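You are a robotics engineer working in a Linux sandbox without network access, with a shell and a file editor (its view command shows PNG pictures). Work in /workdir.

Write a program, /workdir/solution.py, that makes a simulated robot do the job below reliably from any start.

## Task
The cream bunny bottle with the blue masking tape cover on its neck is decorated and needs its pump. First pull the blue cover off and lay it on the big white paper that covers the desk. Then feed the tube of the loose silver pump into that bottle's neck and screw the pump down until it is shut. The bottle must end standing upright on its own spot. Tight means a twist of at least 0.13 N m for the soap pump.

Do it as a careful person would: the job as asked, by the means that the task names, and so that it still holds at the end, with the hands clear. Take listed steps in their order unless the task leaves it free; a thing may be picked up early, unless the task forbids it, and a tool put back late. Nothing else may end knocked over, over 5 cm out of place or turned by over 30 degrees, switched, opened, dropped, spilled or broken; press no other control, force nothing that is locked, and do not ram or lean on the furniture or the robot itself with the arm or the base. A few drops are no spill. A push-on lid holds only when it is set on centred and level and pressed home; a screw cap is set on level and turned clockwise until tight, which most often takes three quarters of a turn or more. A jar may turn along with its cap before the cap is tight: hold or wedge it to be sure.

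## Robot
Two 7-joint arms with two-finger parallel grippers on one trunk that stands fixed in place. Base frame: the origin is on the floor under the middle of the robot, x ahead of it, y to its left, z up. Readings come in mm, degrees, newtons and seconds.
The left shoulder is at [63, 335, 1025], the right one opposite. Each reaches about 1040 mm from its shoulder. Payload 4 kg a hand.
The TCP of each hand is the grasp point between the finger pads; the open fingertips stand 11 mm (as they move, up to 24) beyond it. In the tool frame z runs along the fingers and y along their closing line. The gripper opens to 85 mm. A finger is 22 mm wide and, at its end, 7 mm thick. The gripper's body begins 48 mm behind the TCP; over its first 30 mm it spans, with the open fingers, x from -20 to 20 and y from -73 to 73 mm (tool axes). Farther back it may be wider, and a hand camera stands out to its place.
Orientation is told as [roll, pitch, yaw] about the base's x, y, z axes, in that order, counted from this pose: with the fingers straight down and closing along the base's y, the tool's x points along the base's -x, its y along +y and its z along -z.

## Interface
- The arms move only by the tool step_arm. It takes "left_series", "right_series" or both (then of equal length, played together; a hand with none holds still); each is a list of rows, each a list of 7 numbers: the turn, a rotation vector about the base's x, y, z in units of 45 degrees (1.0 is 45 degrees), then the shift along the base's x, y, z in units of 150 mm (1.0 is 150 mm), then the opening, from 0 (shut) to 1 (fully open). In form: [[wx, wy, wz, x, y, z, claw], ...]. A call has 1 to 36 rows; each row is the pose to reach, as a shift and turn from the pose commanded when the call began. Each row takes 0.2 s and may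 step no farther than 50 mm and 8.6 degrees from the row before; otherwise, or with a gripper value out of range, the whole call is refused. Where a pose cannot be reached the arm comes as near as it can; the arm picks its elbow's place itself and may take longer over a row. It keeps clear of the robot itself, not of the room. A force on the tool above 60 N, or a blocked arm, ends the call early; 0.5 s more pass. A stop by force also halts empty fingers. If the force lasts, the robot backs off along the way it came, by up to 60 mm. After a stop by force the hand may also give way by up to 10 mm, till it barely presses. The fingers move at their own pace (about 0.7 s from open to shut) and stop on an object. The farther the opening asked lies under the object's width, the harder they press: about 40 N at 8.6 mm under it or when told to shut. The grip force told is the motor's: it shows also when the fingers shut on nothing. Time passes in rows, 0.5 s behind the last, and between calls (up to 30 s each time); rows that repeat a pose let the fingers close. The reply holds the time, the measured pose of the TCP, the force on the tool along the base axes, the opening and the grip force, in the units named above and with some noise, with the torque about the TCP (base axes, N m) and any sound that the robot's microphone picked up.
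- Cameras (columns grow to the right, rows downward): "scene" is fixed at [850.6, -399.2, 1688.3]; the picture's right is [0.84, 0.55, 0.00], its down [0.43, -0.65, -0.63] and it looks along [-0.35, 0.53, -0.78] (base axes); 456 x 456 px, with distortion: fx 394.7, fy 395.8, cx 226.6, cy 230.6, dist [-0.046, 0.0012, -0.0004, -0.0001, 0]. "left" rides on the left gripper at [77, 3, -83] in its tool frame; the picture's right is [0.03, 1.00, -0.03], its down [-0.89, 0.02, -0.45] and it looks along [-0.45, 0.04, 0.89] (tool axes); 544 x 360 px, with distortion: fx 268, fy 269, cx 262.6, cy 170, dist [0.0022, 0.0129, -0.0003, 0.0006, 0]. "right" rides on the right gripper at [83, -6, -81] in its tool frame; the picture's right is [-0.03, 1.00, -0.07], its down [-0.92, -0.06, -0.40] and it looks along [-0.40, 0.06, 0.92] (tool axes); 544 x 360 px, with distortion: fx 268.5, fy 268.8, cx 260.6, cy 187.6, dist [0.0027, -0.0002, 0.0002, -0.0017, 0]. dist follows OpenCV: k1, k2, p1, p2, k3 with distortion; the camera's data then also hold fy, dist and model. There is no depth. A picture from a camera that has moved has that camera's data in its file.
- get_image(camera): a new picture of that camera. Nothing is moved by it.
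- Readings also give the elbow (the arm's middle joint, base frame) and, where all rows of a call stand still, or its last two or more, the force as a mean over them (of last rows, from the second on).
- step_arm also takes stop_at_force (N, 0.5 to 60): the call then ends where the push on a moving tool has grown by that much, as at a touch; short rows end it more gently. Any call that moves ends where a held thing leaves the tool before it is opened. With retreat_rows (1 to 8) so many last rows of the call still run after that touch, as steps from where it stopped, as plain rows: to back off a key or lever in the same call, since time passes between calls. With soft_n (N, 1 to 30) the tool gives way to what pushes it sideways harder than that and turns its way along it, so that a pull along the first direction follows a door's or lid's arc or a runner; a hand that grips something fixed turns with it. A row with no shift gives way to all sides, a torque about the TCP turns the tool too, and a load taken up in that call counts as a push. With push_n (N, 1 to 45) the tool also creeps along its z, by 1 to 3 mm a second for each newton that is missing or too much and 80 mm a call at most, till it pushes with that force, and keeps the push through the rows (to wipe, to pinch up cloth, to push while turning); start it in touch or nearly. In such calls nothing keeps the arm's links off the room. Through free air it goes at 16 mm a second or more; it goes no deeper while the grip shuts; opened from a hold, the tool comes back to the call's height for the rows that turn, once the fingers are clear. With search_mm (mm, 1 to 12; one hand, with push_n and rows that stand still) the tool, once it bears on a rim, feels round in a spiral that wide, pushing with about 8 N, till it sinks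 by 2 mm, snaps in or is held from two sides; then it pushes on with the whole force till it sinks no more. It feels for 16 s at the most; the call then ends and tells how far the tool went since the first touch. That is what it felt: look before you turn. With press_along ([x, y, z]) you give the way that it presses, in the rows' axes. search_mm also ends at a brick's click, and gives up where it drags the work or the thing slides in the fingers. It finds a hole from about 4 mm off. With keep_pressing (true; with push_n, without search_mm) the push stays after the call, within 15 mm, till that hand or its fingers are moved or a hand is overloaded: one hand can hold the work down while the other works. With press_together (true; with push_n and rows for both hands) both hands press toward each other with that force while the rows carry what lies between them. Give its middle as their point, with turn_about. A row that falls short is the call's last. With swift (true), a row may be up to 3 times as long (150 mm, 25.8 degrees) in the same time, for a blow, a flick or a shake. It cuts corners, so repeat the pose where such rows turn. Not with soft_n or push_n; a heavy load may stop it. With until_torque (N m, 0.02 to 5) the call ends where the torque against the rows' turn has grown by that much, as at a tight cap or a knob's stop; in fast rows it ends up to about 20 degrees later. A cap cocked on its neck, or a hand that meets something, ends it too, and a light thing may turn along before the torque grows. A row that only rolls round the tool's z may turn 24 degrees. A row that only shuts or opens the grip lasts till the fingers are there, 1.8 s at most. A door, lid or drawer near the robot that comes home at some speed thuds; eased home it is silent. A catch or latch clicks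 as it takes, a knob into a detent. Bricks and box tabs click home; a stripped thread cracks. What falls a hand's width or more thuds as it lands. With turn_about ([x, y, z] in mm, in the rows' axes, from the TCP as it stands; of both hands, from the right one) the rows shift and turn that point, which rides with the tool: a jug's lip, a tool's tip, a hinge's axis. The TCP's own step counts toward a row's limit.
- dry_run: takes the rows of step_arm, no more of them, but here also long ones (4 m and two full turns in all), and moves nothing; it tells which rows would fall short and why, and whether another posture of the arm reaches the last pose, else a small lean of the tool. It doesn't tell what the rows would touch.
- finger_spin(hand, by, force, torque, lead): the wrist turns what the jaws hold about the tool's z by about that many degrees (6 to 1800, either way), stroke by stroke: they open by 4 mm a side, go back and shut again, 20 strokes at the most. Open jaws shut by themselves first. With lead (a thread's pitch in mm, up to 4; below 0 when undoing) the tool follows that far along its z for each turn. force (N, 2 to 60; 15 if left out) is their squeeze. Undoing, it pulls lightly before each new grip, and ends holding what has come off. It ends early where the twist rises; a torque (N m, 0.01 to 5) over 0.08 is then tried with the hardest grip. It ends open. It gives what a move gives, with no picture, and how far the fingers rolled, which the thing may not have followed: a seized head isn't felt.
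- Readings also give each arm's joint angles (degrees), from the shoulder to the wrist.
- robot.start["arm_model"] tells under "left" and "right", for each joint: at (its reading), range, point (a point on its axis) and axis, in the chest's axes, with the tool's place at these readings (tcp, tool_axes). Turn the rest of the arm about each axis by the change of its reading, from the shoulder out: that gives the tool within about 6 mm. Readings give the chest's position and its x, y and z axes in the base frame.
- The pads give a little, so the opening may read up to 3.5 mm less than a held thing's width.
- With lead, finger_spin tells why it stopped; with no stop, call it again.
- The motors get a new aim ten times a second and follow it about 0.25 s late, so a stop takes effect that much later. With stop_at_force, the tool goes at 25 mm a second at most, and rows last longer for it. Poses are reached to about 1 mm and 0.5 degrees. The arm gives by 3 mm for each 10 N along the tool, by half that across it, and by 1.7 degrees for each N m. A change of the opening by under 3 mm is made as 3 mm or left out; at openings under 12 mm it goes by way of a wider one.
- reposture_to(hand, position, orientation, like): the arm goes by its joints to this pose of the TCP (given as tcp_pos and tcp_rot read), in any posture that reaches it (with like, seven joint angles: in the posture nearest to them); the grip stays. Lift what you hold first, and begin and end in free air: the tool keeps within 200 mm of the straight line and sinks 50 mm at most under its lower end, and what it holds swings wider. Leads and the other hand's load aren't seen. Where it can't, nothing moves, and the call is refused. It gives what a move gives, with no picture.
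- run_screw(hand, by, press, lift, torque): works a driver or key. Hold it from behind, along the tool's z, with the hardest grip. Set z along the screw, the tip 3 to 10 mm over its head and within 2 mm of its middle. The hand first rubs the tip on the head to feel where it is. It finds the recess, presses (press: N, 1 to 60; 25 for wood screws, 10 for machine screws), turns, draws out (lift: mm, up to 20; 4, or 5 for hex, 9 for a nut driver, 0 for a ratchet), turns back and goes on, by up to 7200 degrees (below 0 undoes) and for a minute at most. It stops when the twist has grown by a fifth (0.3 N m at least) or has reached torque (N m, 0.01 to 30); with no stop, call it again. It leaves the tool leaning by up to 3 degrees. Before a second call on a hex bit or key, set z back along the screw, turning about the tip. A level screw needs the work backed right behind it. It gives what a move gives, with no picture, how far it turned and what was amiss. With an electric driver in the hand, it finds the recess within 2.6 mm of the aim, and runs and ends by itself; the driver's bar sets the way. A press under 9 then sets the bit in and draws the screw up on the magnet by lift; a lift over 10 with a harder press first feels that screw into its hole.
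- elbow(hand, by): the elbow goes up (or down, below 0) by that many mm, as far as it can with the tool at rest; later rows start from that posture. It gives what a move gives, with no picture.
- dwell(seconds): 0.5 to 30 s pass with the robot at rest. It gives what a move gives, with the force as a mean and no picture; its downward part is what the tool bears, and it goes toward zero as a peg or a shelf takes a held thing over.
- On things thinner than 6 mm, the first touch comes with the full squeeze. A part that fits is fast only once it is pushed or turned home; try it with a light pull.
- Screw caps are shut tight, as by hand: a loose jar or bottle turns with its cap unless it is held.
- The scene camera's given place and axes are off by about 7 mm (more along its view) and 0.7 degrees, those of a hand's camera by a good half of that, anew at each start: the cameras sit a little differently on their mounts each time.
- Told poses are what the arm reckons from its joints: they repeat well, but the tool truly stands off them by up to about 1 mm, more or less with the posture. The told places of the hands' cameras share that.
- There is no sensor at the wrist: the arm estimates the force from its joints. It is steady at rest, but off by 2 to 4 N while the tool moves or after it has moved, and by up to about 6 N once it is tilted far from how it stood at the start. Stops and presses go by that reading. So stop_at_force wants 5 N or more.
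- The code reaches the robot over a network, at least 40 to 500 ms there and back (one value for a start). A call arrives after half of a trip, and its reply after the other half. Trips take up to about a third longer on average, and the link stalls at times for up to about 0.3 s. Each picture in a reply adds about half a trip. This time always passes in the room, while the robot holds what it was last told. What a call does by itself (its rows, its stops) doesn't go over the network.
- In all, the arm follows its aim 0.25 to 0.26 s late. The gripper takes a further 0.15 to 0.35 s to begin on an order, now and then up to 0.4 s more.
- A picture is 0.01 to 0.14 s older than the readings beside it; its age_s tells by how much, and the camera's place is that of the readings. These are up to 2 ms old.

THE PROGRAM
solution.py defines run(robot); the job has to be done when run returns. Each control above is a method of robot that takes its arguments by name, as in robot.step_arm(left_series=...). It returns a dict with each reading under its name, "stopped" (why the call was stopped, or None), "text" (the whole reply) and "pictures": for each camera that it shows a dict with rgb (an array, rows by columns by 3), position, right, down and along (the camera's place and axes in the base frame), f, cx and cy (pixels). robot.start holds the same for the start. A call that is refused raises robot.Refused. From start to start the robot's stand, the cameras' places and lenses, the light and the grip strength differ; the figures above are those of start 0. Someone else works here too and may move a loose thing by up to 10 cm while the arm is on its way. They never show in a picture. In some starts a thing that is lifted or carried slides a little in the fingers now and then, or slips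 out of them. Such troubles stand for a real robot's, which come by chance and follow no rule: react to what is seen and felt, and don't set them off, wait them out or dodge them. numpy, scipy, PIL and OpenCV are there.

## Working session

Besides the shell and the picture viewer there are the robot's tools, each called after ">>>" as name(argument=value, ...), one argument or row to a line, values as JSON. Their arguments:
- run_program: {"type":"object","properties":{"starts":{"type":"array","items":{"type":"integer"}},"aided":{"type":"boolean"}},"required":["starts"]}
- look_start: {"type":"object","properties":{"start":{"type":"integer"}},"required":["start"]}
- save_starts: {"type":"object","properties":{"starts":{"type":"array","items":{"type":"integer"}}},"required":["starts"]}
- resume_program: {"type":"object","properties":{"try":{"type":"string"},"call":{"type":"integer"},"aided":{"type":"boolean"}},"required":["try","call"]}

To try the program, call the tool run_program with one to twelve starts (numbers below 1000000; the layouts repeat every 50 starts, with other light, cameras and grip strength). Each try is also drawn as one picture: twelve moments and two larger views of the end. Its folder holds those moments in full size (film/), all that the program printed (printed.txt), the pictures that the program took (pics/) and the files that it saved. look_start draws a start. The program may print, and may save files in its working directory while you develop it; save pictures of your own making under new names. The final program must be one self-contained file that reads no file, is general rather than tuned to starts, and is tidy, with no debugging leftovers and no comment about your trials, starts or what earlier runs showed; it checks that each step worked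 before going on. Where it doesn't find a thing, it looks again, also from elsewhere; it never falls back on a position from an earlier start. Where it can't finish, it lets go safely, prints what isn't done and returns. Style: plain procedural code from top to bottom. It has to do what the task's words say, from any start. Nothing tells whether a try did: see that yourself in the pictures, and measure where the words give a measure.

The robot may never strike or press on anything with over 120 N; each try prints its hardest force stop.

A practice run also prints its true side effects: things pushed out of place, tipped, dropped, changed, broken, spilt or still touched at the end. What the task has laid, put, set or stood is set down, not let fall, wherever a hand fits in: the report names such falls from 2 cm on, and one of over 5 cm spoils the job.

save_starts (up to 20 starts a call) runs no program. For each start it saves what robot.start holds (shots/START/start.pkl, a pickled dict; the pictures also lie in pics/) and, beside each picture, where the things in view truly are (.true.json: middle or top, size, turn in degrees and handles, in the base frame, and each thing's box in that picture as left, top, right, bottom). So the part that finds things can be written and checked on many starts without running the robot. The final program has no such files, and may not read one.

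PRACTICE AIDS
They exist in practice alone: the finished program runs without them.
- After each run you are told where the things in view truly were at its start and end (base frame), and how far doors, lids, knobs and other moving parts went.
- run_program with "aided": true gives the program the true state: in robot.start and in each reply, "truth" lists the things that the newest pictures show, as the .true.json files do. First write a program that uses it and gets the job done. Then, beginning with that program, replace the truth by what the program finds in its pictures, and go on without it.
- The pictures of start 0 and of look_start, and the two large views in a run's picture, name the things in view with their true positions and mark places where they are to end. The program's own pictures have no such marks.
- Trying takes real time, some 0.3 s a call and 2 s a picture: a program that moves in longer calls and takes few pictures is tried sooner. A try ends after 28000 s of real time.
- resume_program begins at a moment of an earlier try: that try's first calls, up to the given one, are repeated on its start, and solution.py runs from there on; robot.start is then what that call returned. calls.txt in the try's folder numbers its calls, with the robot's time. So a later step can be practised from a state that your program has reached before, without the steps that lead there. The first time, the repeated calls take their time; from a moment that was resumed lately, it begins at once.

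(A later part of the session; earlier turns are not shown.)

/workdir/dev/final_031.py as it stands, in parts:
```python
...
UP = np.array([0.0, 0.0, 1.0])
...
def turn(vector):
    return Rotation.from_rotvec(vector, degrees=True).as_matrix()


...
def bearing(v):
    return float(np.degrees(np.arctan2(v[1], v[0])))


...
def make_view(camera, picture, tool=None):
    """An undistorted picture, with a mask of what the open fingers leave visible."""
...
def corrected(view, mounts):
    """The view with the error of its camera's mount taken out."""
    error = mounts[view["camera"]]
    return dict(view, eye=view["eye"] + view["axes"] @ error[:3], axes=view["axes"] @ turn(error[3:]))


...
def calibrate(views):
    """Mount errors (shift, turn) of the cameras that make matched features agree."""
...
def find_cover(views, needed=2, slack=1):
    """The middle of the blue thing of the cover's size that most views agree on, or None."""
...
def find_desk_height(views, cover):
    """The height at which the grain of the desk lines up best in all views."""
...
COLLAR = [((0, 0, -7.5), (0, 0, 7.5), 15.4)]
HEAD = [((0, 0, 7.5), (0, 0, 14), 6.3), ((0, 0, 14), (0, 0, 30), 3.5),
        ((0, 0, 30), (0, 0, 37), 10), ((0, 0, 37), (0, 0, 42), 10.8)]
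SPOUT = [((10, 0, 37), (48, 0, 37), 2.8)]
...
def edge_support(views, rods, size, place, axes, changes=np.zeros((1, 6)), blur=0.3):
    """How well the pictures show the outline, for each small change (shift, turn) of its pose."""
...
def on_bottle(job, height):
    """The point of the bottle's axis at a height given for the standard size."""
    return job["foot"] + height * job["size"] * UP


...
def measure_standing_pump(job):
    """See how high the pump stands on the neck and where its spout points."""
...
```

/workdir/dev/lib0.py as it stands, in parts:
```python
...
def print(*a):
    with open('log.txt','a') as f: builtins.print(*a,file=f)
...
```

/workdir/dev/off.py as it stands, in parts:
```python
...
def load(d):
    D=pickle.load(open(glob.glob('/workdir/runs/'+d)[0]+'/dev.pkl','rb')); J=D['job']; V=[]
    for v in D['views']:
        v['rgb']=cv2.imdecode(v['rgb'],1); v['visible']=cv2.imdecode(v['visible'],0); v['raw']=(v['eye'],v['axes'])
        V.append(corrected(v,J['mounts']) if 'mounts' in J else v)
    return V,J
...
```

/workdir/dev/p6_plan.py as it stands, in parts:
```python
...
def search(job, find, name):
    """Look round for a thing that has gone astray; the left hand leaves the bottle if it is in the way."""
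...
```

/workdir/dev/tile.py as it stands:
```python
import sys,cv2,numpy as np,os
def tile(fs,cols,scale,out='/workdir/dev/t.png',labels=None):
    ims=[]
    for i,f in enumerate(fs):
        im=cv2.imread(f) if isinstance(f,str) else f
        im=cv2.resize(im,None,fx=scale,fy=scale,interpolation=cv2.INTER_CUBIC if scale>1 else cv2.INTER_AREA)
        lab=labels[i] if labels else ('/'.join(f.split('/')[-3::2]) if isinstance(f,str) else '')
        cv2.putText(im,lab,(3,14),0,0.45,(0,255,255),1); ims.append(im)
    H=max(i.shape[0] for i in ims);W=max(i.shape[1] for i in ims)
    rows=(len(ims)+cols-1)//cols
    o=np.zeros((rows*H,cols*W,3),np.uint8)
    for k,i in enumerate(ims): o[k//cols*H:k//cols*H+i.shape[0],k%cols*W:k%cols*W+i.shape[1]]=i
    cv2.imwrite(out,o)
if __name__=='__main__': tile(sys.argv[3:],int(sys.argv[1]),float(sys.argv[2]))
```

View /workdir/dev/t.png

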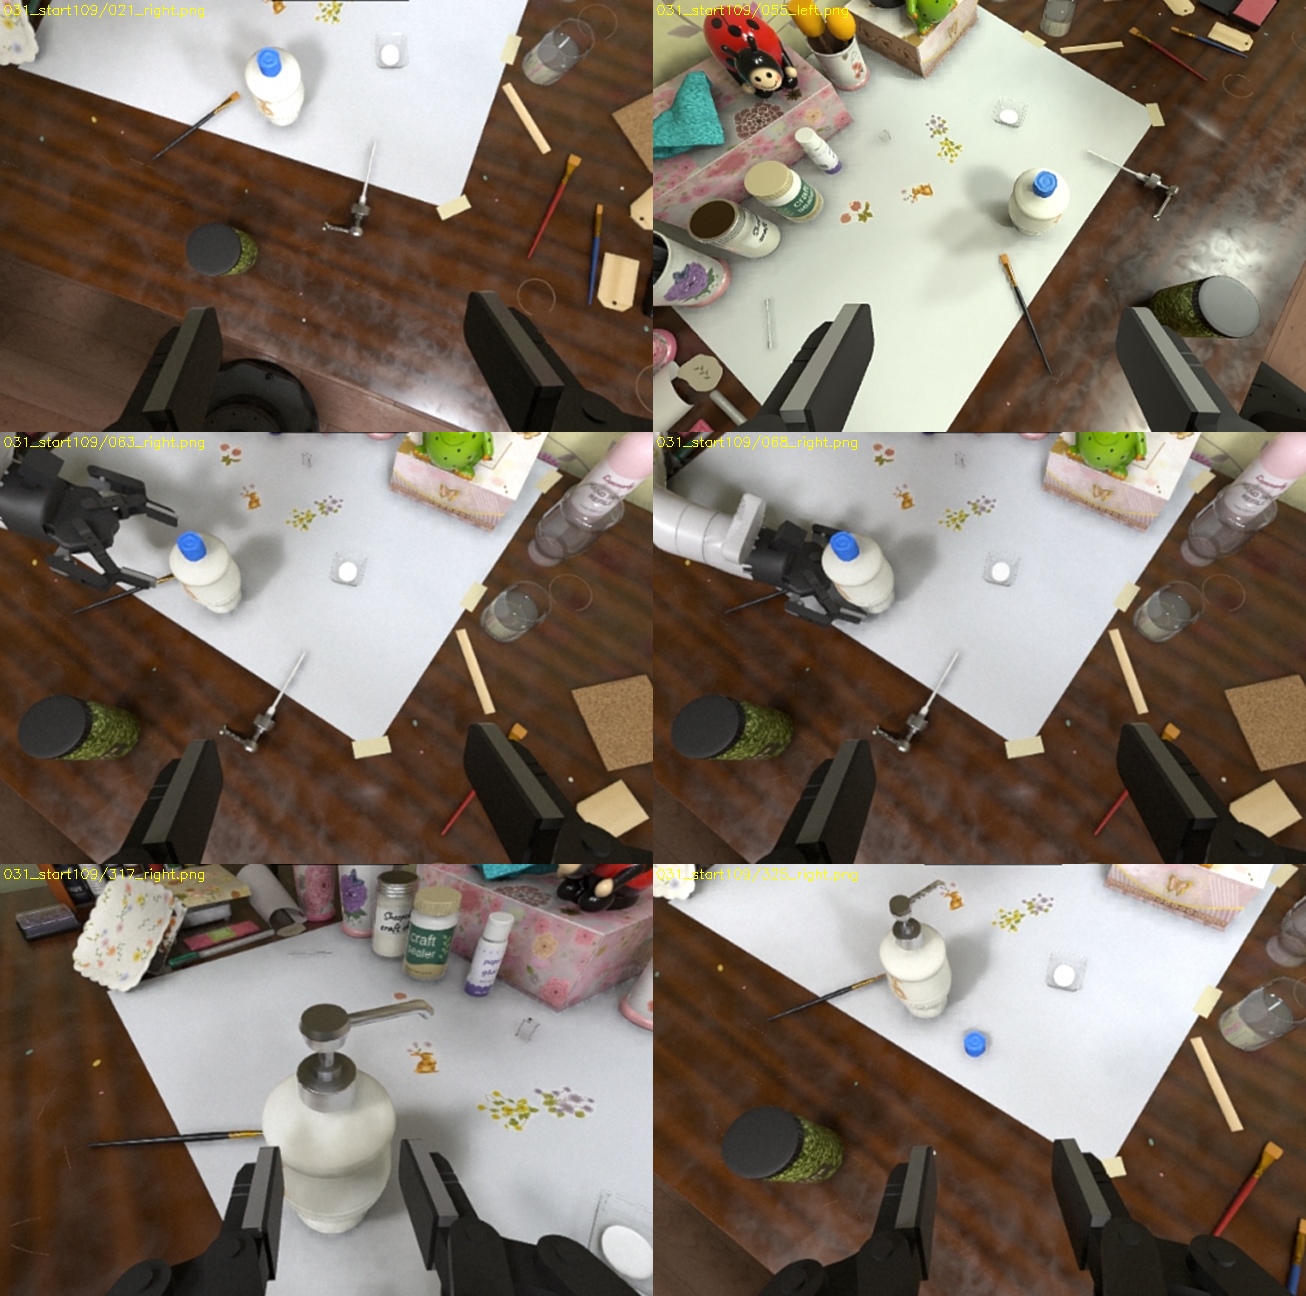

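```bash
cd /workdir && ls shots | wc -l && cat > dev/h4.py <<'EOF'
import json,glob,numpy as np
np.set_printoptions(precision=0,suppress=True,linewidth=200)
for d in sorted(glob.glob('shots/*'),key=lambda s:int(s.split('/')[1])):
    T={}
    for f in glob.glob(d+'/**/*.true.json',recursive=True):
        t=json.load(open(f)); t=t.get('things',t) if isinstance(t,dict) else t
        for x in t: T[x['name']]=x
    b=T.get('soap dispenser bottle')
    if not b: continue
    c=np.array(b['centre'][:2])
    for n,x in T.items():
        if 'soap' in n or 'cover' in n or 'centre' not in x: continue
        p=np.array(x['centre'][:2])-c
        if np.linalg.norm(p)<260 and x['size'][2]<36 and 'lid' not in n:
            a=np.radians(x['yaw']); u=np.array([np.cos(a),np.sin(a)])*max(x['size'])/2
            pts=p+np.outer(np.linspace(-1,1,41),u); k=np.argmin(np.linalg.norm(pts,axis=1))
            print(d[6:],n,x['size'],p,x['yaw'],'nearest',pts[k],round(np.linalg.norm(pts[k])),'top',round(x['foot_top_z'][1]-b['foot_top_z'][0],1))
EOF
python3 dev/h4.py
```

```text
56
1 flat paintbrush [184.0, 12.0, 7.0] [-113.  229.] -5.0 nearest [-21. 221.] 222 top 8.0
2 flat paintbrush [182.0, 12.0, 7.0] [-40. 208.] -57.0 nearest [ 10. 132.] 132 top 8.0
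5 flat paintbrush [182.0, 12.0, 7.0] [-139.  151.] -21.0 nearest [-54. 118.] 130 top 8.0
8 flat paintbrush [195.0, 13.0, 8.0] [-64. 238.] -34.0 nearest [ 17. 183.] 184 top 9.0
12 flat paintbrush [177.0, 12.0, 7.0] [-83. 172.] 32.0 nearest [-102.  160.] 190 top 9.0
14 flat paintbrush [176.0, 11.0, 7.0] [-54. 119.] 7.0 nearest [-15. 124.] 125 top 8.0
21 flat paintbrush [178.0, 12.0, 7.0] [-17. 244.] 22.0 nearest [-87. 216.] 233 top 8.0
22 flat paintbrush [183.0, 12.0, 7.0] [-95. 193.] -23.0 nearest [-11. 157.] 158 top 8.0
28 flat paintbrush [205.0, 13.0, 8.0] [-102.  233.] 12.0 nearest [-52. 244.] 249 top 10.0
34 flat paintbrush [177.0, 12.0, 7.0] [-121.  160.] -14.0 nearest [-35. 139.] 143 top 8.0
39 flat paintbrush [179.0, 12.0, 7.0] [-33. 165.] -16.0 nearest [ 40. 144.] 150 top 8.0
42 flat paintbrush [197.0, 13.0, 8.0] [-37. 137.] -39.0 nearest [40. 75.] 85 top 9.0
45 flat paintbrush [202.0, 13.0, 8.0] [-115.  219.] -41.0 nearest [-39. 153.] 158 top 10.0
48 flat paintbrush [180.0, 12.0, 7.0] [-79. 165.] -75.0 nearest [-56.  78.] 96 top 10.0
101 flat paintbrush [184.0, 12.0, 7.0] [-113.  229.] -5.0 nearest [-21. 221.] 222 top 8.0
110 flat paintbrush [195.0, 13.0, 8.0] [ -6. 224.] -29.0 nearest [ 79. 177.] 194 top 9.0
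```

```bash
cd /workdir && P=runs/031_start113/pics; python3 dev/tile.py 4 0.62 $(for n in 163 173 193 203 214 224 235 253 255 265 274 284 297 306 316; do echo $P/${n}_right.png; done); cp dev/t.png dev/t2.png
```

```text
(no output)
```

View /workdir/dev/t2.png

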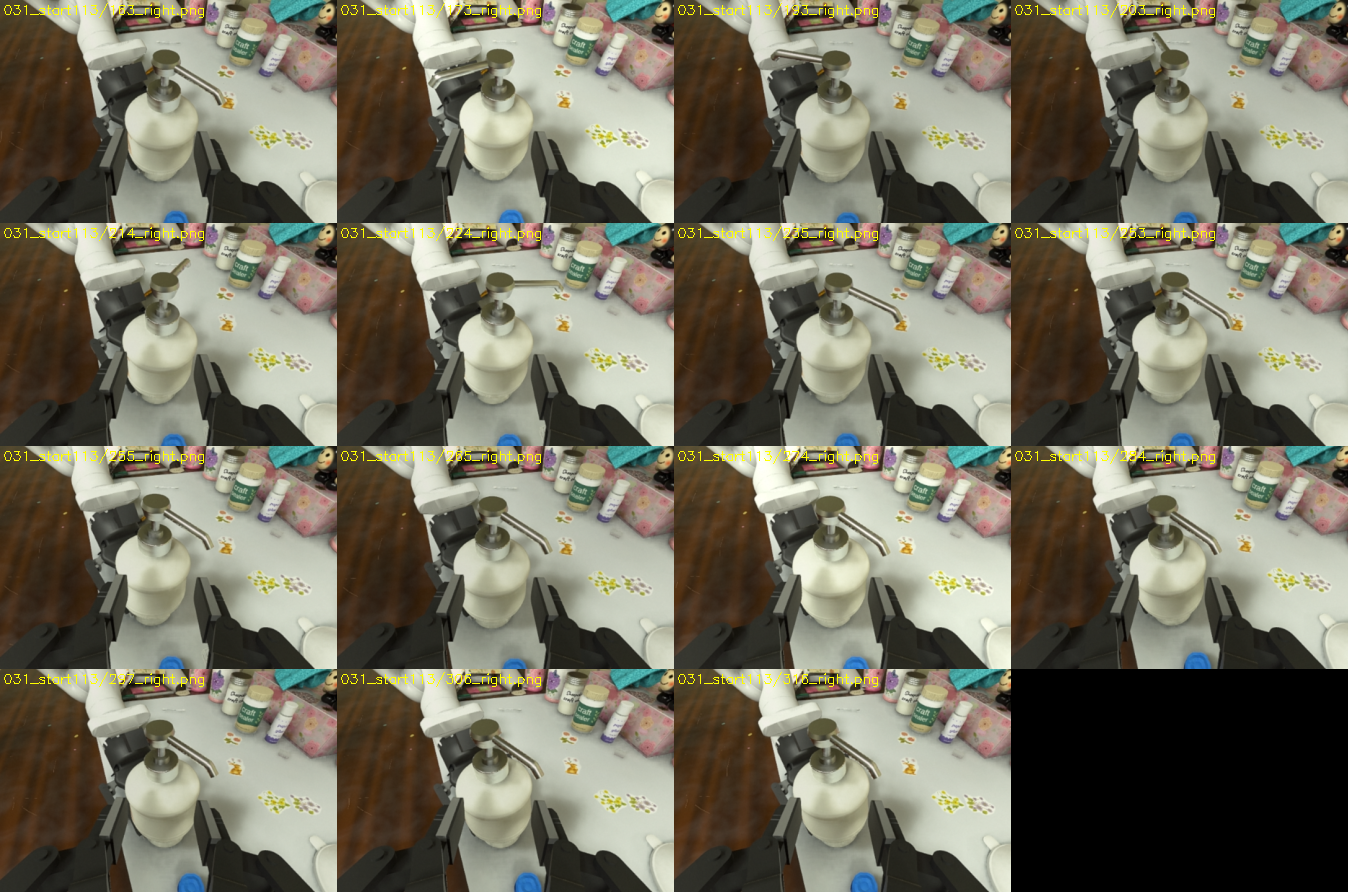

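```bash
cd /workdir && cat runs/031_start113/pics/253_right.json | head -c 900; echo; sed -n 150,262p runs/031_start113/calls.txt | awk '{printf "%s:%s:%s ", $1,$2,substr($4,1,4)}'; echo; cat dev/jobs.py | head -40
```

```text
{"position": [717.8, -71.7, 1083.7], "right": [0.911, -0.4073, 0.0643], "down": [-0.2647, -0.6975, -0.6659], "along": [0.3161, 0.5896, -0.7432], "f": 287.1, "cx": 274.1, "cy": 176.6, "fy": 286.4, "dist": [-0.0064, 0.0004, -0.0, -0.0005, 0], "model": "radial", "age_s": 0.104}
150:306.6:step 151:307.7:dwel 152:308.8:dwel 153:309.9:dwel 154:311.0:dwel 155:312.8:step 156:313.9:dwel 157:315.0:dwel 158:316.1:dwel 159:317.1:dwel 160:318.4:step 161:319.9:step 162:322.7:step 163:322.8:get_ 164:325.3:step 165:327.6:step 166:330.8:step 167:334.0:step 168:337.6:step 169:339.2:step 170:340.8:step 171:343.4:step 172:343.4:get_ 173:345.9:step 174:348.0:step 175:350.5:step 176:351.7:step 177:355.3:step 178:359.7:step 179:361.3:step 180:362.9:step 181:365.5:step 182:365.6:get_ 183:368.0:step 184:370.1:step 185:374.5:step 186:377.7:step 187:381.7:step 188:383.3:step 189:385.0:step 190:387.8:step 191:387.9:get_ 192:390.3:step 193:392.4:step 194:394.1:step 195:395.3:step 196:398.5:step 197:401.7:step 198:403.3:step 199:404.9:step 200:407.5:step 201:407.6:get_ 202:410.0:step 203:412.1:step 204:414.8:step 205:416.0:step 206:417.1:dwel 207:418.2:dwel 208:419.3:dwel 209:420.4:dwel 210:422.0:step 211:423.1:dwel 212:424.2:dwel 213:425.3:dwel 214:426.4:dwel 215:427.6:step 216:429.3:step 217:431.9:step 218:432.0:get_ 219:433.9:step 220:434.0:get_ 221:436.1:step 222:438.5:step 223:440.3:step 224:443.0:step 225:444.6:step 226:446.4:step 227:448.0:step 228:450.6:step 229:450.7:get_ 230:452.8:step 231:454.6:step 232:456.4:step 233:459.1:step 234:460.7:step 235:462.5:step 236:463.9:step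 237:466.5:step 238:466.6:get_ 239:468.8:step 240:470.8:step 241:472.6:step 242:475.5:step 243:477.1:step 244:478.9:step 245:480.2:step 246:482.9:step 247:482.9:get_ 248:485.0:step 249:486.8:step 250:488.2:step 251:489.8:step 252:494.0:repo 253:497.2:repo 254:501.0:repo 255:504.4:repo 256:505.8:step 257:506.7:step 258:509.3:step 259:509.4:get_ 260:511.6:step 261:513.6:step 262:515.4:step 
exec(open('off.py').read())
def getjob(st,redo=False):
    f='/workdir/dev/cache/job_%s.pkl'%st
    if not redo and os.path.exists(f): J=pickle.load(open(f,'rb'))
    else:
        if st.startswith('012'):
            V,T,M,_=survey('/workdir/runs/'+st.replace('_','_start')); z0=T['soap dispenser bottle']['foot_top_z'][0]; c=find_cover(V)
            J=dict(load('014_start1')[1]); J['foot']=np.array([*c[:2],z0]); J['size']=(c[2]-z0)/139
            J['pump']=find_lying_pump(V,J['size'],J['foot']-[80,80,0],320)[:2]
        else:
            V,J=load(st.replace('_','_start')); V=V[:17]; T=V[-1]['truth']
        J['desk']=map_desk(V,J['foot']); J['T']=T; pickle.dump(J,open(f,'wb'))
    J['space']=free_space(J); return J
```

```bash
cd /workdir && cat > dev/h5.py <<'EOF'
import json,glob,sys,pickle,os
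from PIL import Image
exec(open('/workdir/dev/final_031.py').read())
warnings.simplefilter('ignore'); np.set_printoptions(precision=1,suppress=True,linewidth=200)
P='/workdir/runs/031_start113/pics/'
def V(f):
    d=json.load(open(P+f+'.json')); d['rgb']=np.array(Image.open(P+f+'.png').convert('RGB')); cam=f.split('_')[1]; tool=None
    if cam!='scene':
        A=np.column_stack([d[k] for k in('right','down','along')]); M=np.column_stack([[0,1,0],[-0.906,0,-0.423],[-0.423,0,0.906]])
        R=A@M.T; tool=(np.array(d['position'])-R@[80,0,-82],R)
    return make_view(cam,d,tool)
names=sorted(os.path.basename(f)[:-4] for f in glob.glob(P+'*.png'))
views=[V(n) for n in names if 0<int(n[:3])<=57]
m=calibrate(views); views=[corrected(v,m) for v in views]
c=find_cover(views,needed=3); foot=np.array([*c[:2],find_desk_height(views,c)]); size=(c[2]-foot[2])/139
print(foot,size)
job={'size':size,'foot':foot,'turned':0}; job['mouth']=on_bottle(job,145); job['pump']=(job['mouth']-2*UP,turn(-40*UP))
for n in (163,173,193,203,214,224,235,253,255,265,274,284,297):
    v=corrected(V('%d_right'%n),m); look=lambda j,c:v
    if n==255: job['pump']=(np.r_[foot[:2],job['pump'][0][2]],job['pump'][1])
    try: measure_standing_pump(job)
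    except RuntimeError as e: print(e)
    s=edge_support([v],COLLAR+HEAD+SPOUT,size,*job['pump'])[0]
    print(n,job['pump'][0]-job['mouth'],round(s,2),'spout',round(bearing(job['pump'][1][:,0])),'turned',round(job['turned']),'camaz',round(bearing(v['axes'][:,2])),v['eye']-foot,np.degrees(job['pump'][1][:2,2]))
EOF
python3 dev/h5.py; sed -n 105,150p runs/031_start113/calls.txt | awk '{printf "%s:%s:%s ", $1,$2,substr($4,1,4)}'
```

```text
[765.9  53.8 805.9] 1.083164251322369
163 [ 2.8 -3.7 -2.4] 0.61 spout -68 turned 28 camaz 62 [ -54. -125.  282.] [0.4 0. ]
173 [ 3.  -2.1 -4.3] 0.59 spout -173 turned 133 camaz 62 [ -52.2 -126.6  281.2] [0.1 0.1]
193 [ 3.  -2.7 -4.5] 0.59 spout 143 turned 177 camaz 61 [ -51.2 -124.7  280. ] [ 0.5 -0.1]
203 [ 3.5 -2.9 -5.3] 0.55 spout 90 turned 230 camaz 62 [ -51.3 -124.7  278.6] [ 0.2 -0.1]
214 [ 4.2 -3.4 -5.4] 0.6 spout 41 turned 279 camaz 61 [ -51.6 -125.   278.5] [ 0.4 -0.2]
224 [ 4.1 -3.7 -5.7] 0.58 spout -13 turned 333 camaz 61 [ -50.5 -127.   278. ] [ 0.5 -0. ]
235 [ 5.6 -3.9 -6.7] 0.64 spout -59 turned 379 camaz 62 [ -50.2 -127.3  278. ] [ 0.5 -0.1]
253 [ 5.4 -4.5 -6.3] 0.61 spout -68 turned 388 camaz 62 [ -49.1 -127.4  277.7] [ 1.1 -0.3]
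255 [-0.1  0.6 -6.7] 0.62 spout -68 turned 388 camaz 62 [ -49.3 -127.1  277.7] [ 1.2 -0.4]
265 [-6.4  0.5 -7.3] 0.61 spout -69 turned 389 camaz 61 [ -55.5 -121.9  276.4] [-0.2  0.2]
274 [-12.6  -0.7  -6.7] 0.6 spout -70 turned 390 camaz 62 [ -61.2 -121.2  275.9] [-1.7  0.1]
284 [-20.2  -1.4  -6. ] 0.59 spout -71 turned 391 camaz 62 [ -66.7 -123.6  277.2] [-3.2  0.5]
297 [-20.3  -1.5  -6.2] 0.61 spout -71 turned 391 camaz 62 [ -74.7 -123.4  279.2] [-3.5  0.3]
105:209.2:step 106:209.3:get_ 107:211.8:step 108:211.9:get_ 109:213.7:step 110:215.5:step 111:217.1:step 112:218.3:step 113:220.1:step 114:223.6:repo 115:227.2:repo 116:228.2:step 117:228.3:get_ 118:229.6:step 119:229.7:get_ 120:231.2:step 121:234.6:step 122:234.7:get_ 123:238.3:step 124:238.4:get_ 125:240.1:step 126:245.4:step 127:253.2:step 128:257.5:step 129:258.7:step 130:263.1:step 131:264.3:step 132:268.3:step 133:269.9:step 134:271.5:step 135:274.1:step 136:274.2:get_ 137:276.4:step 138:278.2:step 139:280.0:step 140:287.2:step 141:288.8:step 142:290.6:step 143:291.8:step 144:294.4:step 145:294.5:get_ 146:297.0:step 147:298.6:step 148:301.8:step 149:305.4:step 150:306.6:step 
```

```bash
cd /workdir && cat > dev/h6.py <<'EOF'
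import re,glob,numpy as np,sys
np.set_printoptions(precision=2,suppress=True,linewidth=200)
def vec(s): return np.array([float(x) for x in s.split()])
R=[]
for d in sorted(glob.glob('runs/0[12]*_start*')):
    try: L=open(d+'/log.txt').read().split('\n')
    except: continue
    if d<'runs/018' or d=='runs/028_start72': continue
    st=[l for l in L if l.startswith('standing') and 'yaw' in l]
    if not st or 'Done' not in open(d+'/printed.txt').read(): continue
    rel=lambda l: float(l.split(' yaw ')[1].split()[0])-float(l.split('byaw ')[1].split()[0])
    fin=rel(st[-1]); tw=[i for i,l in enumerate(L) if l.startswith('twists')]
    for i,j in zip(tw[::2],tw[1::2]):
        a=vec(L[i].split('[')[1][:-1]).reshape(-1,2); b=vec(L[j].split('[')[1][:-1]).reshape(-1,2).mean(0)
        t=L[i-1].split(); e=np.array([float(t[3]),-float(t[2])])-b
        nx=[l for l in L[j:] if l.startswith('standing')][0]; left=(rel(nx)-fin+5)%360-5
        a=a-b; R.append((left,a.mean(),a.mean(1).max(),a.min(1).max(),e.mean(),e.min(),max(e.min(),a.min(1).max())))
R=np.array(sorted(R)); print('togo mean maxpair maxmin endmean endmin all')
print(R[R[:,0]>1.5]); T=R[R[:,0]<=1.5]; print(len(T)); print(np.sort(T,0)[:12])
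EOF
python3 dev/h6.py
```

```text
togo mean maxpair maxmin endmean endmin all
[[  3.     0.14   0.17   0.14   0.21   0.2    0.2 ]
 [  4.     0.3    0.32   0.27   0.35   0.31   0.31]
 [  7.    -0.08   0.05  -0.06   0.16   0.06   0.06]
 [  7.    -0.01   0.08  -0.11   0.05  -0.15  -0.11]
 [  7.     0.08   0.12  -0.14   0.25  -0.07  -0.07]
 [  7.     0.21   0.23   0.15   0.24   0.16   0.16]
 [  8.     0.02   0.05   0.02   0.11   0.08   0.08]
 [ 10.    -0.02   0.04  -0.05   0.09   0.02   0.02]
 [ 11.     0.06   0.15   0.13   0.14   0.07   0.13]
 [ 12.     0.21   0.24   0.18   0.23   0.15   0.18]
 [ 13.     0.01   0.04   0.     0.    -0.02   0.  ]
 [ 14.     0.14   0.16   0.15   0.14   0.1    0.15]
 [ 15.     0.15   0.17   0.11   0.19   0.11   0.11]
 [ 19.     0.02   0.02  -0.     0.05   0.01   0.01]
 [ 19.     0.06   0.07   0.07   0.05   0.05   0.07]
 [ 30.    -0.04   0.04  -0.02   0.01  -0.07  -0.02]
 [ 39.     0.     0.02   0.     0.02   0.01   0.01]
 [ 42.     0.06   0.06  -0.09   0.07  -0.09  -0.09]
 [ 52.    -0.03  -0.02  -0.22  -0.01  -0.21  -0.21]
 [ 62.     0.02   0.04   0.02   0.02   0.01   0.02]
 [ 69.    -0.05  -0.04  -0.08  -0.03  -0.05  -0.05]
 [146.     0.01   0.02   0.01  -0.04  -0.09   0.01]
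 [168.     0.05   0.06  -0.03   0.06  -0.03  -0.03]
 [172.     0.14   0.17   0.09   0.15   0.05   0.09]
 [187.     0.03   0.04   0.02   0.04   0.03   0.03]
 [206.     0.69   1.62   1.36   0.49   0.49   1.36]
 [214.    -0.01   0.    -0.    -0.    -0.03  -0.  ]
 [214.     0.16   0.42   0.3    0.32   0.22   0.3 ]
 [214.     0.34   1.27   0.8    1.97   1.72   1.72]
 [218.     0.05   0.26   0.15   0.28   0.27   0.27]
 [218.     0.07   0.07  -0.11   0.08  -0.12  -0.11]
 [218.     0.31   1.41   1.37   0.82   0.7    1.37]
 [236.     0.09   0.1    0.06   0.1    0.05   0.06]
 [267.     0.     0.01  -0.    -0.    -0.01  -0.  ]
 [272.     0.06   0.07   0.06   0.07   0.06   0.06]
 [301.    -0.     0.01   0.    -0.    -0.07   0.  ]
 [301.     0.02   0.04   0.01   0.04   0.     0.01]
 [302.    -0.     0.03   0.01   0.01  -0.02   0.01]
 [302.     0.     0.02   0.01   0.01   0.     0.01]
 [302.     0.06   0.1    0.04   0.08   0.07   0.07]
 [306.    -0.04  -0.03  -0.09  -0.04  -0.12  -0.09]
 [320.    -0.06  -0.05  -0.12  -0.04  -0.11  -0.11]
 [327.    -0.03  -0.02  -0.03  -0.04  -0.07  -0.03]
 [337.    -0.06  -0.03  -0.08  -0.03  -0.08  -0.08]
 [338.     0.1    0.21   0.13   0.02   0.01   0.13]
 [340.    -0.     0.01   0.01   0.02  -0.01   0.01]]
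63
[[-1.    0.14  0.29  0.23  0.12 -0.05  0.25]
 [-1.    0.21  0.3   0.28  0.18  0.07  0.28]
 [-1.    0.21  0.51  0.4   0.26  0.25  0.45]
 [-1.    0.26  0.52  0.45  0.31  0.25  0.52]
 [-1.    0.34  0.53  0.47  0.36  0.34  0.52]
 [ 0.    0.34  0.54  0.49  0.49  0.36  0.52]
 [ 0.    0.35  0.56  0.52  0.52  0.43  0.55]
 [ 0.    0.38  0.58  0.52  0.53  0.46  0.56]
 [ 0.    0.39  0.58  0.52  0.56  0.48  0.57]
 [ 0.    0.41  0.61  0.55  0.6   0.5   0.58]
 [ 0.    0.41  0.61  0.56  0.6   0.51  0.59]
 [ 0.    0.44  0.63  0.58  0.6   0.55  0.6 ]]
```

```bash
cd /workdir && sed -i 's/        a=a-b; R.append/        a=a-b\n        if left>20 and a.mean(1).max()>0.25: print("BIG",d,i,left)\n        R.append/' dev/h6.py && python3 dev/h6.py | grep BIG
```

```text
BIG runs/025_start82 325 218.0
BIG runs/025_start82 341 218.0
BIG runs/028_start82 261 206.0
BIG runs/029_start82 307 214.0
BIG runs/029_start82 323 214.0
```

```bash
cd /workdir && grep -E "^(stroke|left )" runs/029_start82/log.txt | cut -c1-100; sed -n 292,352p runs/029_start82/log.txt | tr -s ' ' | cut -c1-165
```

```text
left 0.32
stroke 43 4 4 [   2.    0.    1.    2.    1.    0.    0.    0.    0.    0.    0.    0.    0.    1.  
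 r 469.6 [-84.95 -7.43 182.17] az 3.9 pt 19.7 F [-1.6, 1.6, 0.7] M -0.23 gap 50.0 49.3 0.0 q [ 75 68 76 91 -131 16 67] 
 r 472.2 [-62.05 -58.03 183.47] az 42.9 pt 20.0 F [-0.7, 2.3, 3.2] M -0.11 gap 50.0 49.3 0.1 q [ 48 71 81 92 -142 80 97] 
 view 40 right
standing [-0.59 0.18 -5.12] 0.58 0.68 1.21 | err [154.03 200.76 -19.51] axis err [57.29 0.43 56.15] yaw -96.0 tilt 89 h 156.8 pl -0.0 btilt 0 byaw -95.0
STROKE 0 324.18 322.97 5.12
 r 474.8 [ -8.05 -9.63 164.27] az 43.2 pt 20.1 F [-1.3, 1.4, 5.2] M -0.25 gap 50.0 49.3 0.2 q [ 46 75 78 77 -144 70 90] 
 r 476.7 [ -9.15 -8.43 165.07] az 43.0 pt 20.0 F [-2.5, 0.8, 4.9] M -0.11 gap 35.3 29.3 56.1 q [ 46 75 78 77 -144 70 90] 
 r 479.1 [-10.65 -6.63 164.97] az 30.3 pt 20.0 F [-3.0, 2.7, 3.3] M -0.27 gap 35.3 29.3 56.0 q [ 55 74 80 83 -144 55 85] 
turned 336.87 -0.76 -0.32 [4.1, 0.4, 0.1] 56.0
 r 481.7 [-11.95 -3.83 165.07] az 17.3 pt 20.2 F [-1.4, 3.8, 2.7] M -0.22 gap 35.3 29.3 56.2 q [ 62 74 80 83 -139 36 75] 
turned 349.89 -0.85 -0.27 [3.9, 0.7, -0.3] 56.2
 r 483.9 [-12.35 -2.33 164.97] az 9.6 pt 20.4 F [-0.8, 2.5, 3.1] M -0.11 gap 35.3 29.3 56.0 q [ 64 72 76 80 -131 23 67] 
 ! stopped in row 6 (right hand): the torque grew by the amount asked; the commanded pose is now the measured one
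turned 357.57 -0.94 -0.14 [2.2, 1.0, -0.2] 56.0
 r 485.1 [-12.55 -1.33 165.27] az 6.3 pt 20.6 F [-2.8, 1.3, 3.8] M -0.01 gap 35.3 29.3 57.4 q [ 64 70 71 78 -124 15 62] 
turned 360.87 -1.09 -0.03 [3.1, 1.2, 0.4] 57.4
twists [ 0.05 1.22 -0.31 0.35 0.36 0.85 -0.14 0.59]
 r 491.4 [-12.55 -0.83 165.37] az 5.9 pt 20.2 F [0.6, 1.2, 3.4] M -0.21 gap 50.0 49.3 0.0 q [ 64 70 71 78 -125 14 62] 
twists [-0.26 0.67 -0.27 0.68 -0.23 0.68 -0.25 0.68]
 r 497.2 [-12.55 -0.93 165.27] az 5.9 pt 20.2 F [0.4, 1.2, 4.0] M -0.21 gap 50.0 49.3 0.0 q [ 64 70 71 78 -125 14 62] 
 r 499.1 [-85.65 -10.63 182.47] az 5.9 pt 19.9 F [-1.5, 0.5, 1.8] M -0.14 gap 50.0 49.3 0.0 q [ 75 70 80 93 -131 22 66] 
 r 501.9 [-62.65 -59.33 182.67] az 42.9 pt 20.1 F [-2.4, 0.8, 3.4] M -0.19 gap 50.0 49.3 0.1 q [ 48 72 83 92 -143 82 95] 
 view 41 right
standing [ 0.67 -1.87 -4.85] 0.59 0.8 1.95 | err [155.3 198.7 -19.24] axis err [57.84 -0.37 56.15] yaw -96.0 tilt 89 h 156.8 pl -0.0 btilt 0 byaw -95.0
STROKE 0.16 362.83 360.87 4.85
 r 504.6 [ -6.35 -11.33 165.07] az 43.1 pt 20.2 F [-0.6, 0.5, 3.1] M -0.03 gap 50.0 49.3 0.0 q [ 46 75 80 76 -144 70 89] 
 r 506.4 [ -7.45 -10.43 165.17] az 43.3 pt 20.1 F [-1.3, 1.4, 2.8] M 0.11 gap 35.3 29.3 56.5 q [ 46 75 80 76 -144 71 89] 
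 r 507.7 [ -9.55 -9.43 165.27] az 42.0 pt 20.6 F [-1.0, 2.0, 3.2] M -0.07 gap 35.3 29.3 57.6 q [ 47 75 81 78 -144 70 88] 
 ! stopped in row 4 (right hand): the torque grew by the amount asked; the commanded pose is now the measured one
turned 364.13 -0.96 -0.1 [3.3, 1.1, -0.6] 57.6
 r 508.9 [-11.85 -7.43 165.47] az 40.0 pt 20.6 F [-4.4, -3.0, 2.8] M 1.91 gap 35.3 29.3 57.4 q [ 49 75 81 79 -144 67 87] 
turned 366.16 -2.57 1.92 [6.5, 2.9, -0.2] 57.4
twists [ 1.44 1.65 -0.17 0.63 -0.02 1.1 -0.32 0.66]
 r 515.3 [ -9.85 -8.93 165.07] az 38.1 pt 20.2 F [-2.3, 1.1, 1.4] M -0.27 gap 48.8 49.3 0.1 q [ 50 75 81 80 -144 65 87] 
twists [-0.28 0.85 -0.31 0.84 -0.29 0.85 -0.28 0.84]
 r 521.1 [ -9.85 -8.83 165.17] az 38.1 pt 20.2 F [-2.5, 0.9, 1.4] M -0.26 gap 49.1 49.3 0.2 q [ 50 75 81 80 -144 65 87] 
 r 523.0 [-66.25 -55.93 183.67] az 37.8 pt 20.1 F [-1.4, 0.6, 1.8] M -0.09 gap 49.1 49.3 0.0 q [ 53 71 83 95 -143 76 94] 
 r 525.7 [-61.55 -61.63 183.27] az 43.4 pt 20.0 F [-1.2, 2.3, 1.8] M -0.37 gap 49.1 49.3 0.5 q [ 48 71 82 91 -142 82 95] 
 view 42 right
standing [-1.05 -1.62 -4.75] 0.58 0.84 -3.04 | err [153.57 198.95 -19.14] axis err [58.2 -0.38 56.14] yaw -96.0 tilt 89 h 156.8 pl -0.0 btilt 0 byaw -95.0
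STROKE 0.35 363.11 366.16 4.75
 l 528.9 [-5.05 12.67 22.87] az -77.8 pt 23.4 F [1.7, 1.3, -0.3] M -0.69 gap 72.4 71.7 0.3 q [ 1 87 -2 20 -68 71 99] 
 l 530.3 [-5.05 12.67 22.77] az -77.8 pt 23.4 F [1.8, 1.3, -0.4] M -0.69 gap 76.3 76.4 0.6 q [ 1 87 -2 20 -68 71 99] 
 l 531.9 [-5.05 12.67 22.77] az -77.8 pt 23.4 F [1.7, 1.3, -0.3] M -0.68 gap 85.1 85 0.0 q [ 1 87 -2 20 -68 71 99] 
 l 533.6 [-16.05 61.97 45.07] az -77.7 pt 23.4 F [1.7, 0.9, -0.4] M -0.76 gap 85.1 85 0.0 q [ -3 81 -4 29 -67 72 104] 
 l 535.1 [-16.05 62.37 188.77] az -77.7 pt 23.7 F [1.4, 1.1, -1.4] M -0.64 gap 85.1 85 0.1 q [ -3 71 -4 25 -64 78 90] 
 l 536.5 [-75.25 60.27 330.17] az -77.5 pt 23.8 F [2.1, 1.5, -0.8] M -0.71 gap 85.1 85 0.0 q [ -3 53 -2 39 -64 79 86] 
 view 43 right
standing [-3.39 1.78 -6.46] 0.56 0.72 -1.84 | err [ 0.92 -0.65 1. ] axis err [ 0.51 0.14 -0. ] yaw 49.0 tilt 0 h 138.1 pl -0.0 btilt 0 byaw -96.0
 r 537.9 [-61.65 -61.53 189.87] az 43.3 pt 20.1 F [-1.0, 1.8, 1.4] M -0.42 gap 48.8 49.3 0.0 q [ 48 71 82 91 -141 82 95] 
 r 540.1 [-60.95 -61.93 328.87] az 43.4 pt 20.0 F [-0.9, 0.0, 1.5] M -0.01 gap 48.8 49.3 0.5 q [ 48 60 90 82 -129 81 81] 
 r 546.2 [ -83.75 -379.43 330.47] az -13.2 pt 55.3 F [-1.3, -1.2, 0.9] M 0.06 gap 48.8 49.3 0.1 q [ 28 39 63 58 -40 65 14] [ 35 50 68 82 -62 47 33]
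 r 549.3 [ -42.55 -531.43 329.87] az -34.9 pt 30.2 F [-1.5, 1.0, 5.1] M -0.21 gap 49.1 49.3 0.0 q [ 21 36 44 74 5 22 -13] [ 22 40 45 81 5 13 -16]
 r 553.5 [ 9.15 -359.83 392.07] az 6.3 pt 15.0 F [-0.6, 0.0, 3.1] M 0.01 gap 48.8 49.3 0.1 q [ 7 30 19 81 70 -19 -62] [ 9 30 23 81 72 -21 -65]
 r 557.6 [-182.15 -227.73 329.87] az 44.7 pt 44.9 F [-0.7, 1.0, 3.1] M 0.07 gap 48.8 49.3 0.0 q [ -2 20 3 81 137 -55 -112] [ -4 20 0 81 139 -54 -113]
 view 44 right
cover seen right [-0.21 0.87 0. ]
 r 559.3 [-182.15 -227.63 330.17] az 44.8 pt 44.9 F [-0.3, 0.8, 3.4] M 0.11 gap 55.3 55 0.0 q [ -2 20 3 81 137 -55 -112] 
 l 560.5 [-75.25 59.77 330.87] az -77.7 pt 23.6 F [0.6, 1.4, -0.4] M -0.54 gap 85.1 85 0.1 q [ -3 53 -3 38 -64 79 86] 
 r 564.0 [ -53.65 -294.03 586.37] az 12.4 pt 2.3 F [1.3, 0.2, 2.6] M -0.07 gap 55.3 55 0.1 q [ -2 16 0 77 88 -14 -67] [ 0 16 2 77 86 -14 -66]
 r 567.4 [ -92.75 -408.33 556.77] az -13.8 pt 16.6 F [-0.9, 0.0, 4.0] M -0.07 gap 55.3 55 0.0 q [ 0 13 -2 73 36 26 -20] [ 2 13 1 73 34 26 -19]
```

```bash
cd /workdir && cat > dev/h7.py <<'EOF'
import re,glob,numpy as np
n=0
for d in sorted(glob.glob('runs/0[123]*_start*')):
    try: L=open(d+'/log.txt').read().split('\n')
    except: continue
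    if d<'runs/018': continue
    st=[i for i,l in enumerate(L) if l.startswith('standing')]
    for a,b in zip(st,st[1:]):
        S=L[a:b]; k=[i for i,l in enumerate(S) if re.search(r'gap 0\.\d 0 ',l) or re.search(r'gap 0\.\d q',l)]
        if len(k)>=4 and len(S)<16:
            n+=1
            if any('stopped' in l for l in S): print(d,a,[l[:80] for l in S if 'stopped' in l])
print(n)
EOF
python3 dev/h7.py
```

```text
runs/025_start84 171 ['      ! stopped in row 25 (right hand): the force on the tool changed by as much']
62
```

```bash
cd /workdir && sed -n 172,184p runs/025_start84/log.txt | tr -s ' ' | cut -c1-175
```

```text
standing [ 0.42 -0.18 -1.69] 0.56 0.91 1.89 | err [1.51 0.52 0.86] axis err [ 0.24 0.31 -0. ] yaw 28.0 tilt 0 h 141.3 pl -0.0 btilt 0 byaw -87.0
STROKE 0 55.88 53.99
 r 287.8 [ 37.67 -111.36 181.98] az 72.1 pt 20.1 F [-0.8, 0.8, -0.5] M -0.07 gap 44.1 q [ 28 87 77 52 -149 92 99] 
 r 289.6 [ 37.57 -111.26 181.88] az 71.9 pt 20.1 F [-0.5, 0.5, -0.5] M 0.0 gap 0.0 q [ 28 87 77 52 -149 92 100] 
 r 291.6 [ 54.77 -58.26 182.88] az 72.1 pt 19.7 F [0.4, 0.3, 0.0] M 0.14 gap 0.0 q [ 28 88 75 42 -148 82 96] 
 r 297.3 [-22.53 -50.06 184.48] az 72.1 pt 20.1 F [-0.1, -1.4, -0.9] M 0.09 gap 0.0 q [ 40 85 76 68 -148 94 103] 
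 ! stopped in row 25 (right hand): the force on the tool changed by as much as was asked; the commanded pose now lies on the row's line, as far along as the tool got
 r 299.0 [-32.83 -99.36 184.58] az 72.1 pt 20.1 F [-1.5, -0.2, -1.5] M -0.15 gap 0.0 q [ 37 83 73 73 -145 100 108] 
 r 300.8 [-32.43 -99.76 184.58] az 72.1 pt 20.1 F [-1.5, -0.3, -1.5] M -0.15 gap 44.5 q [ 37 83 73 73 -144 100 108] 
 r 302.1 [-22.53 -73.46 159.18] az 72.1 pt 20.1 F [-1.1, -0.4, -0.6] M -0.07 gap 44.5 q [ 38 85 71 69 -146 95 108] 
 r 304.8 [-22.03 -73.76 159.28] az 71.9 pt 19.9 F [-0.5, -0.2, 0.0] M 0.01 gap 44.5 q [ 38 85 71 69 -146 94 109] 
 view 35 right
standing [2.13 4.82 0.37] 0.51 0.61 -38.48 | err [ 0.71 -1.99 2.92] axis err [-0.38 -0.27 0. ] yaw -40.0 tilt 1 h 141.3 pl -0.0 btilt 1 byaw -86.0
```

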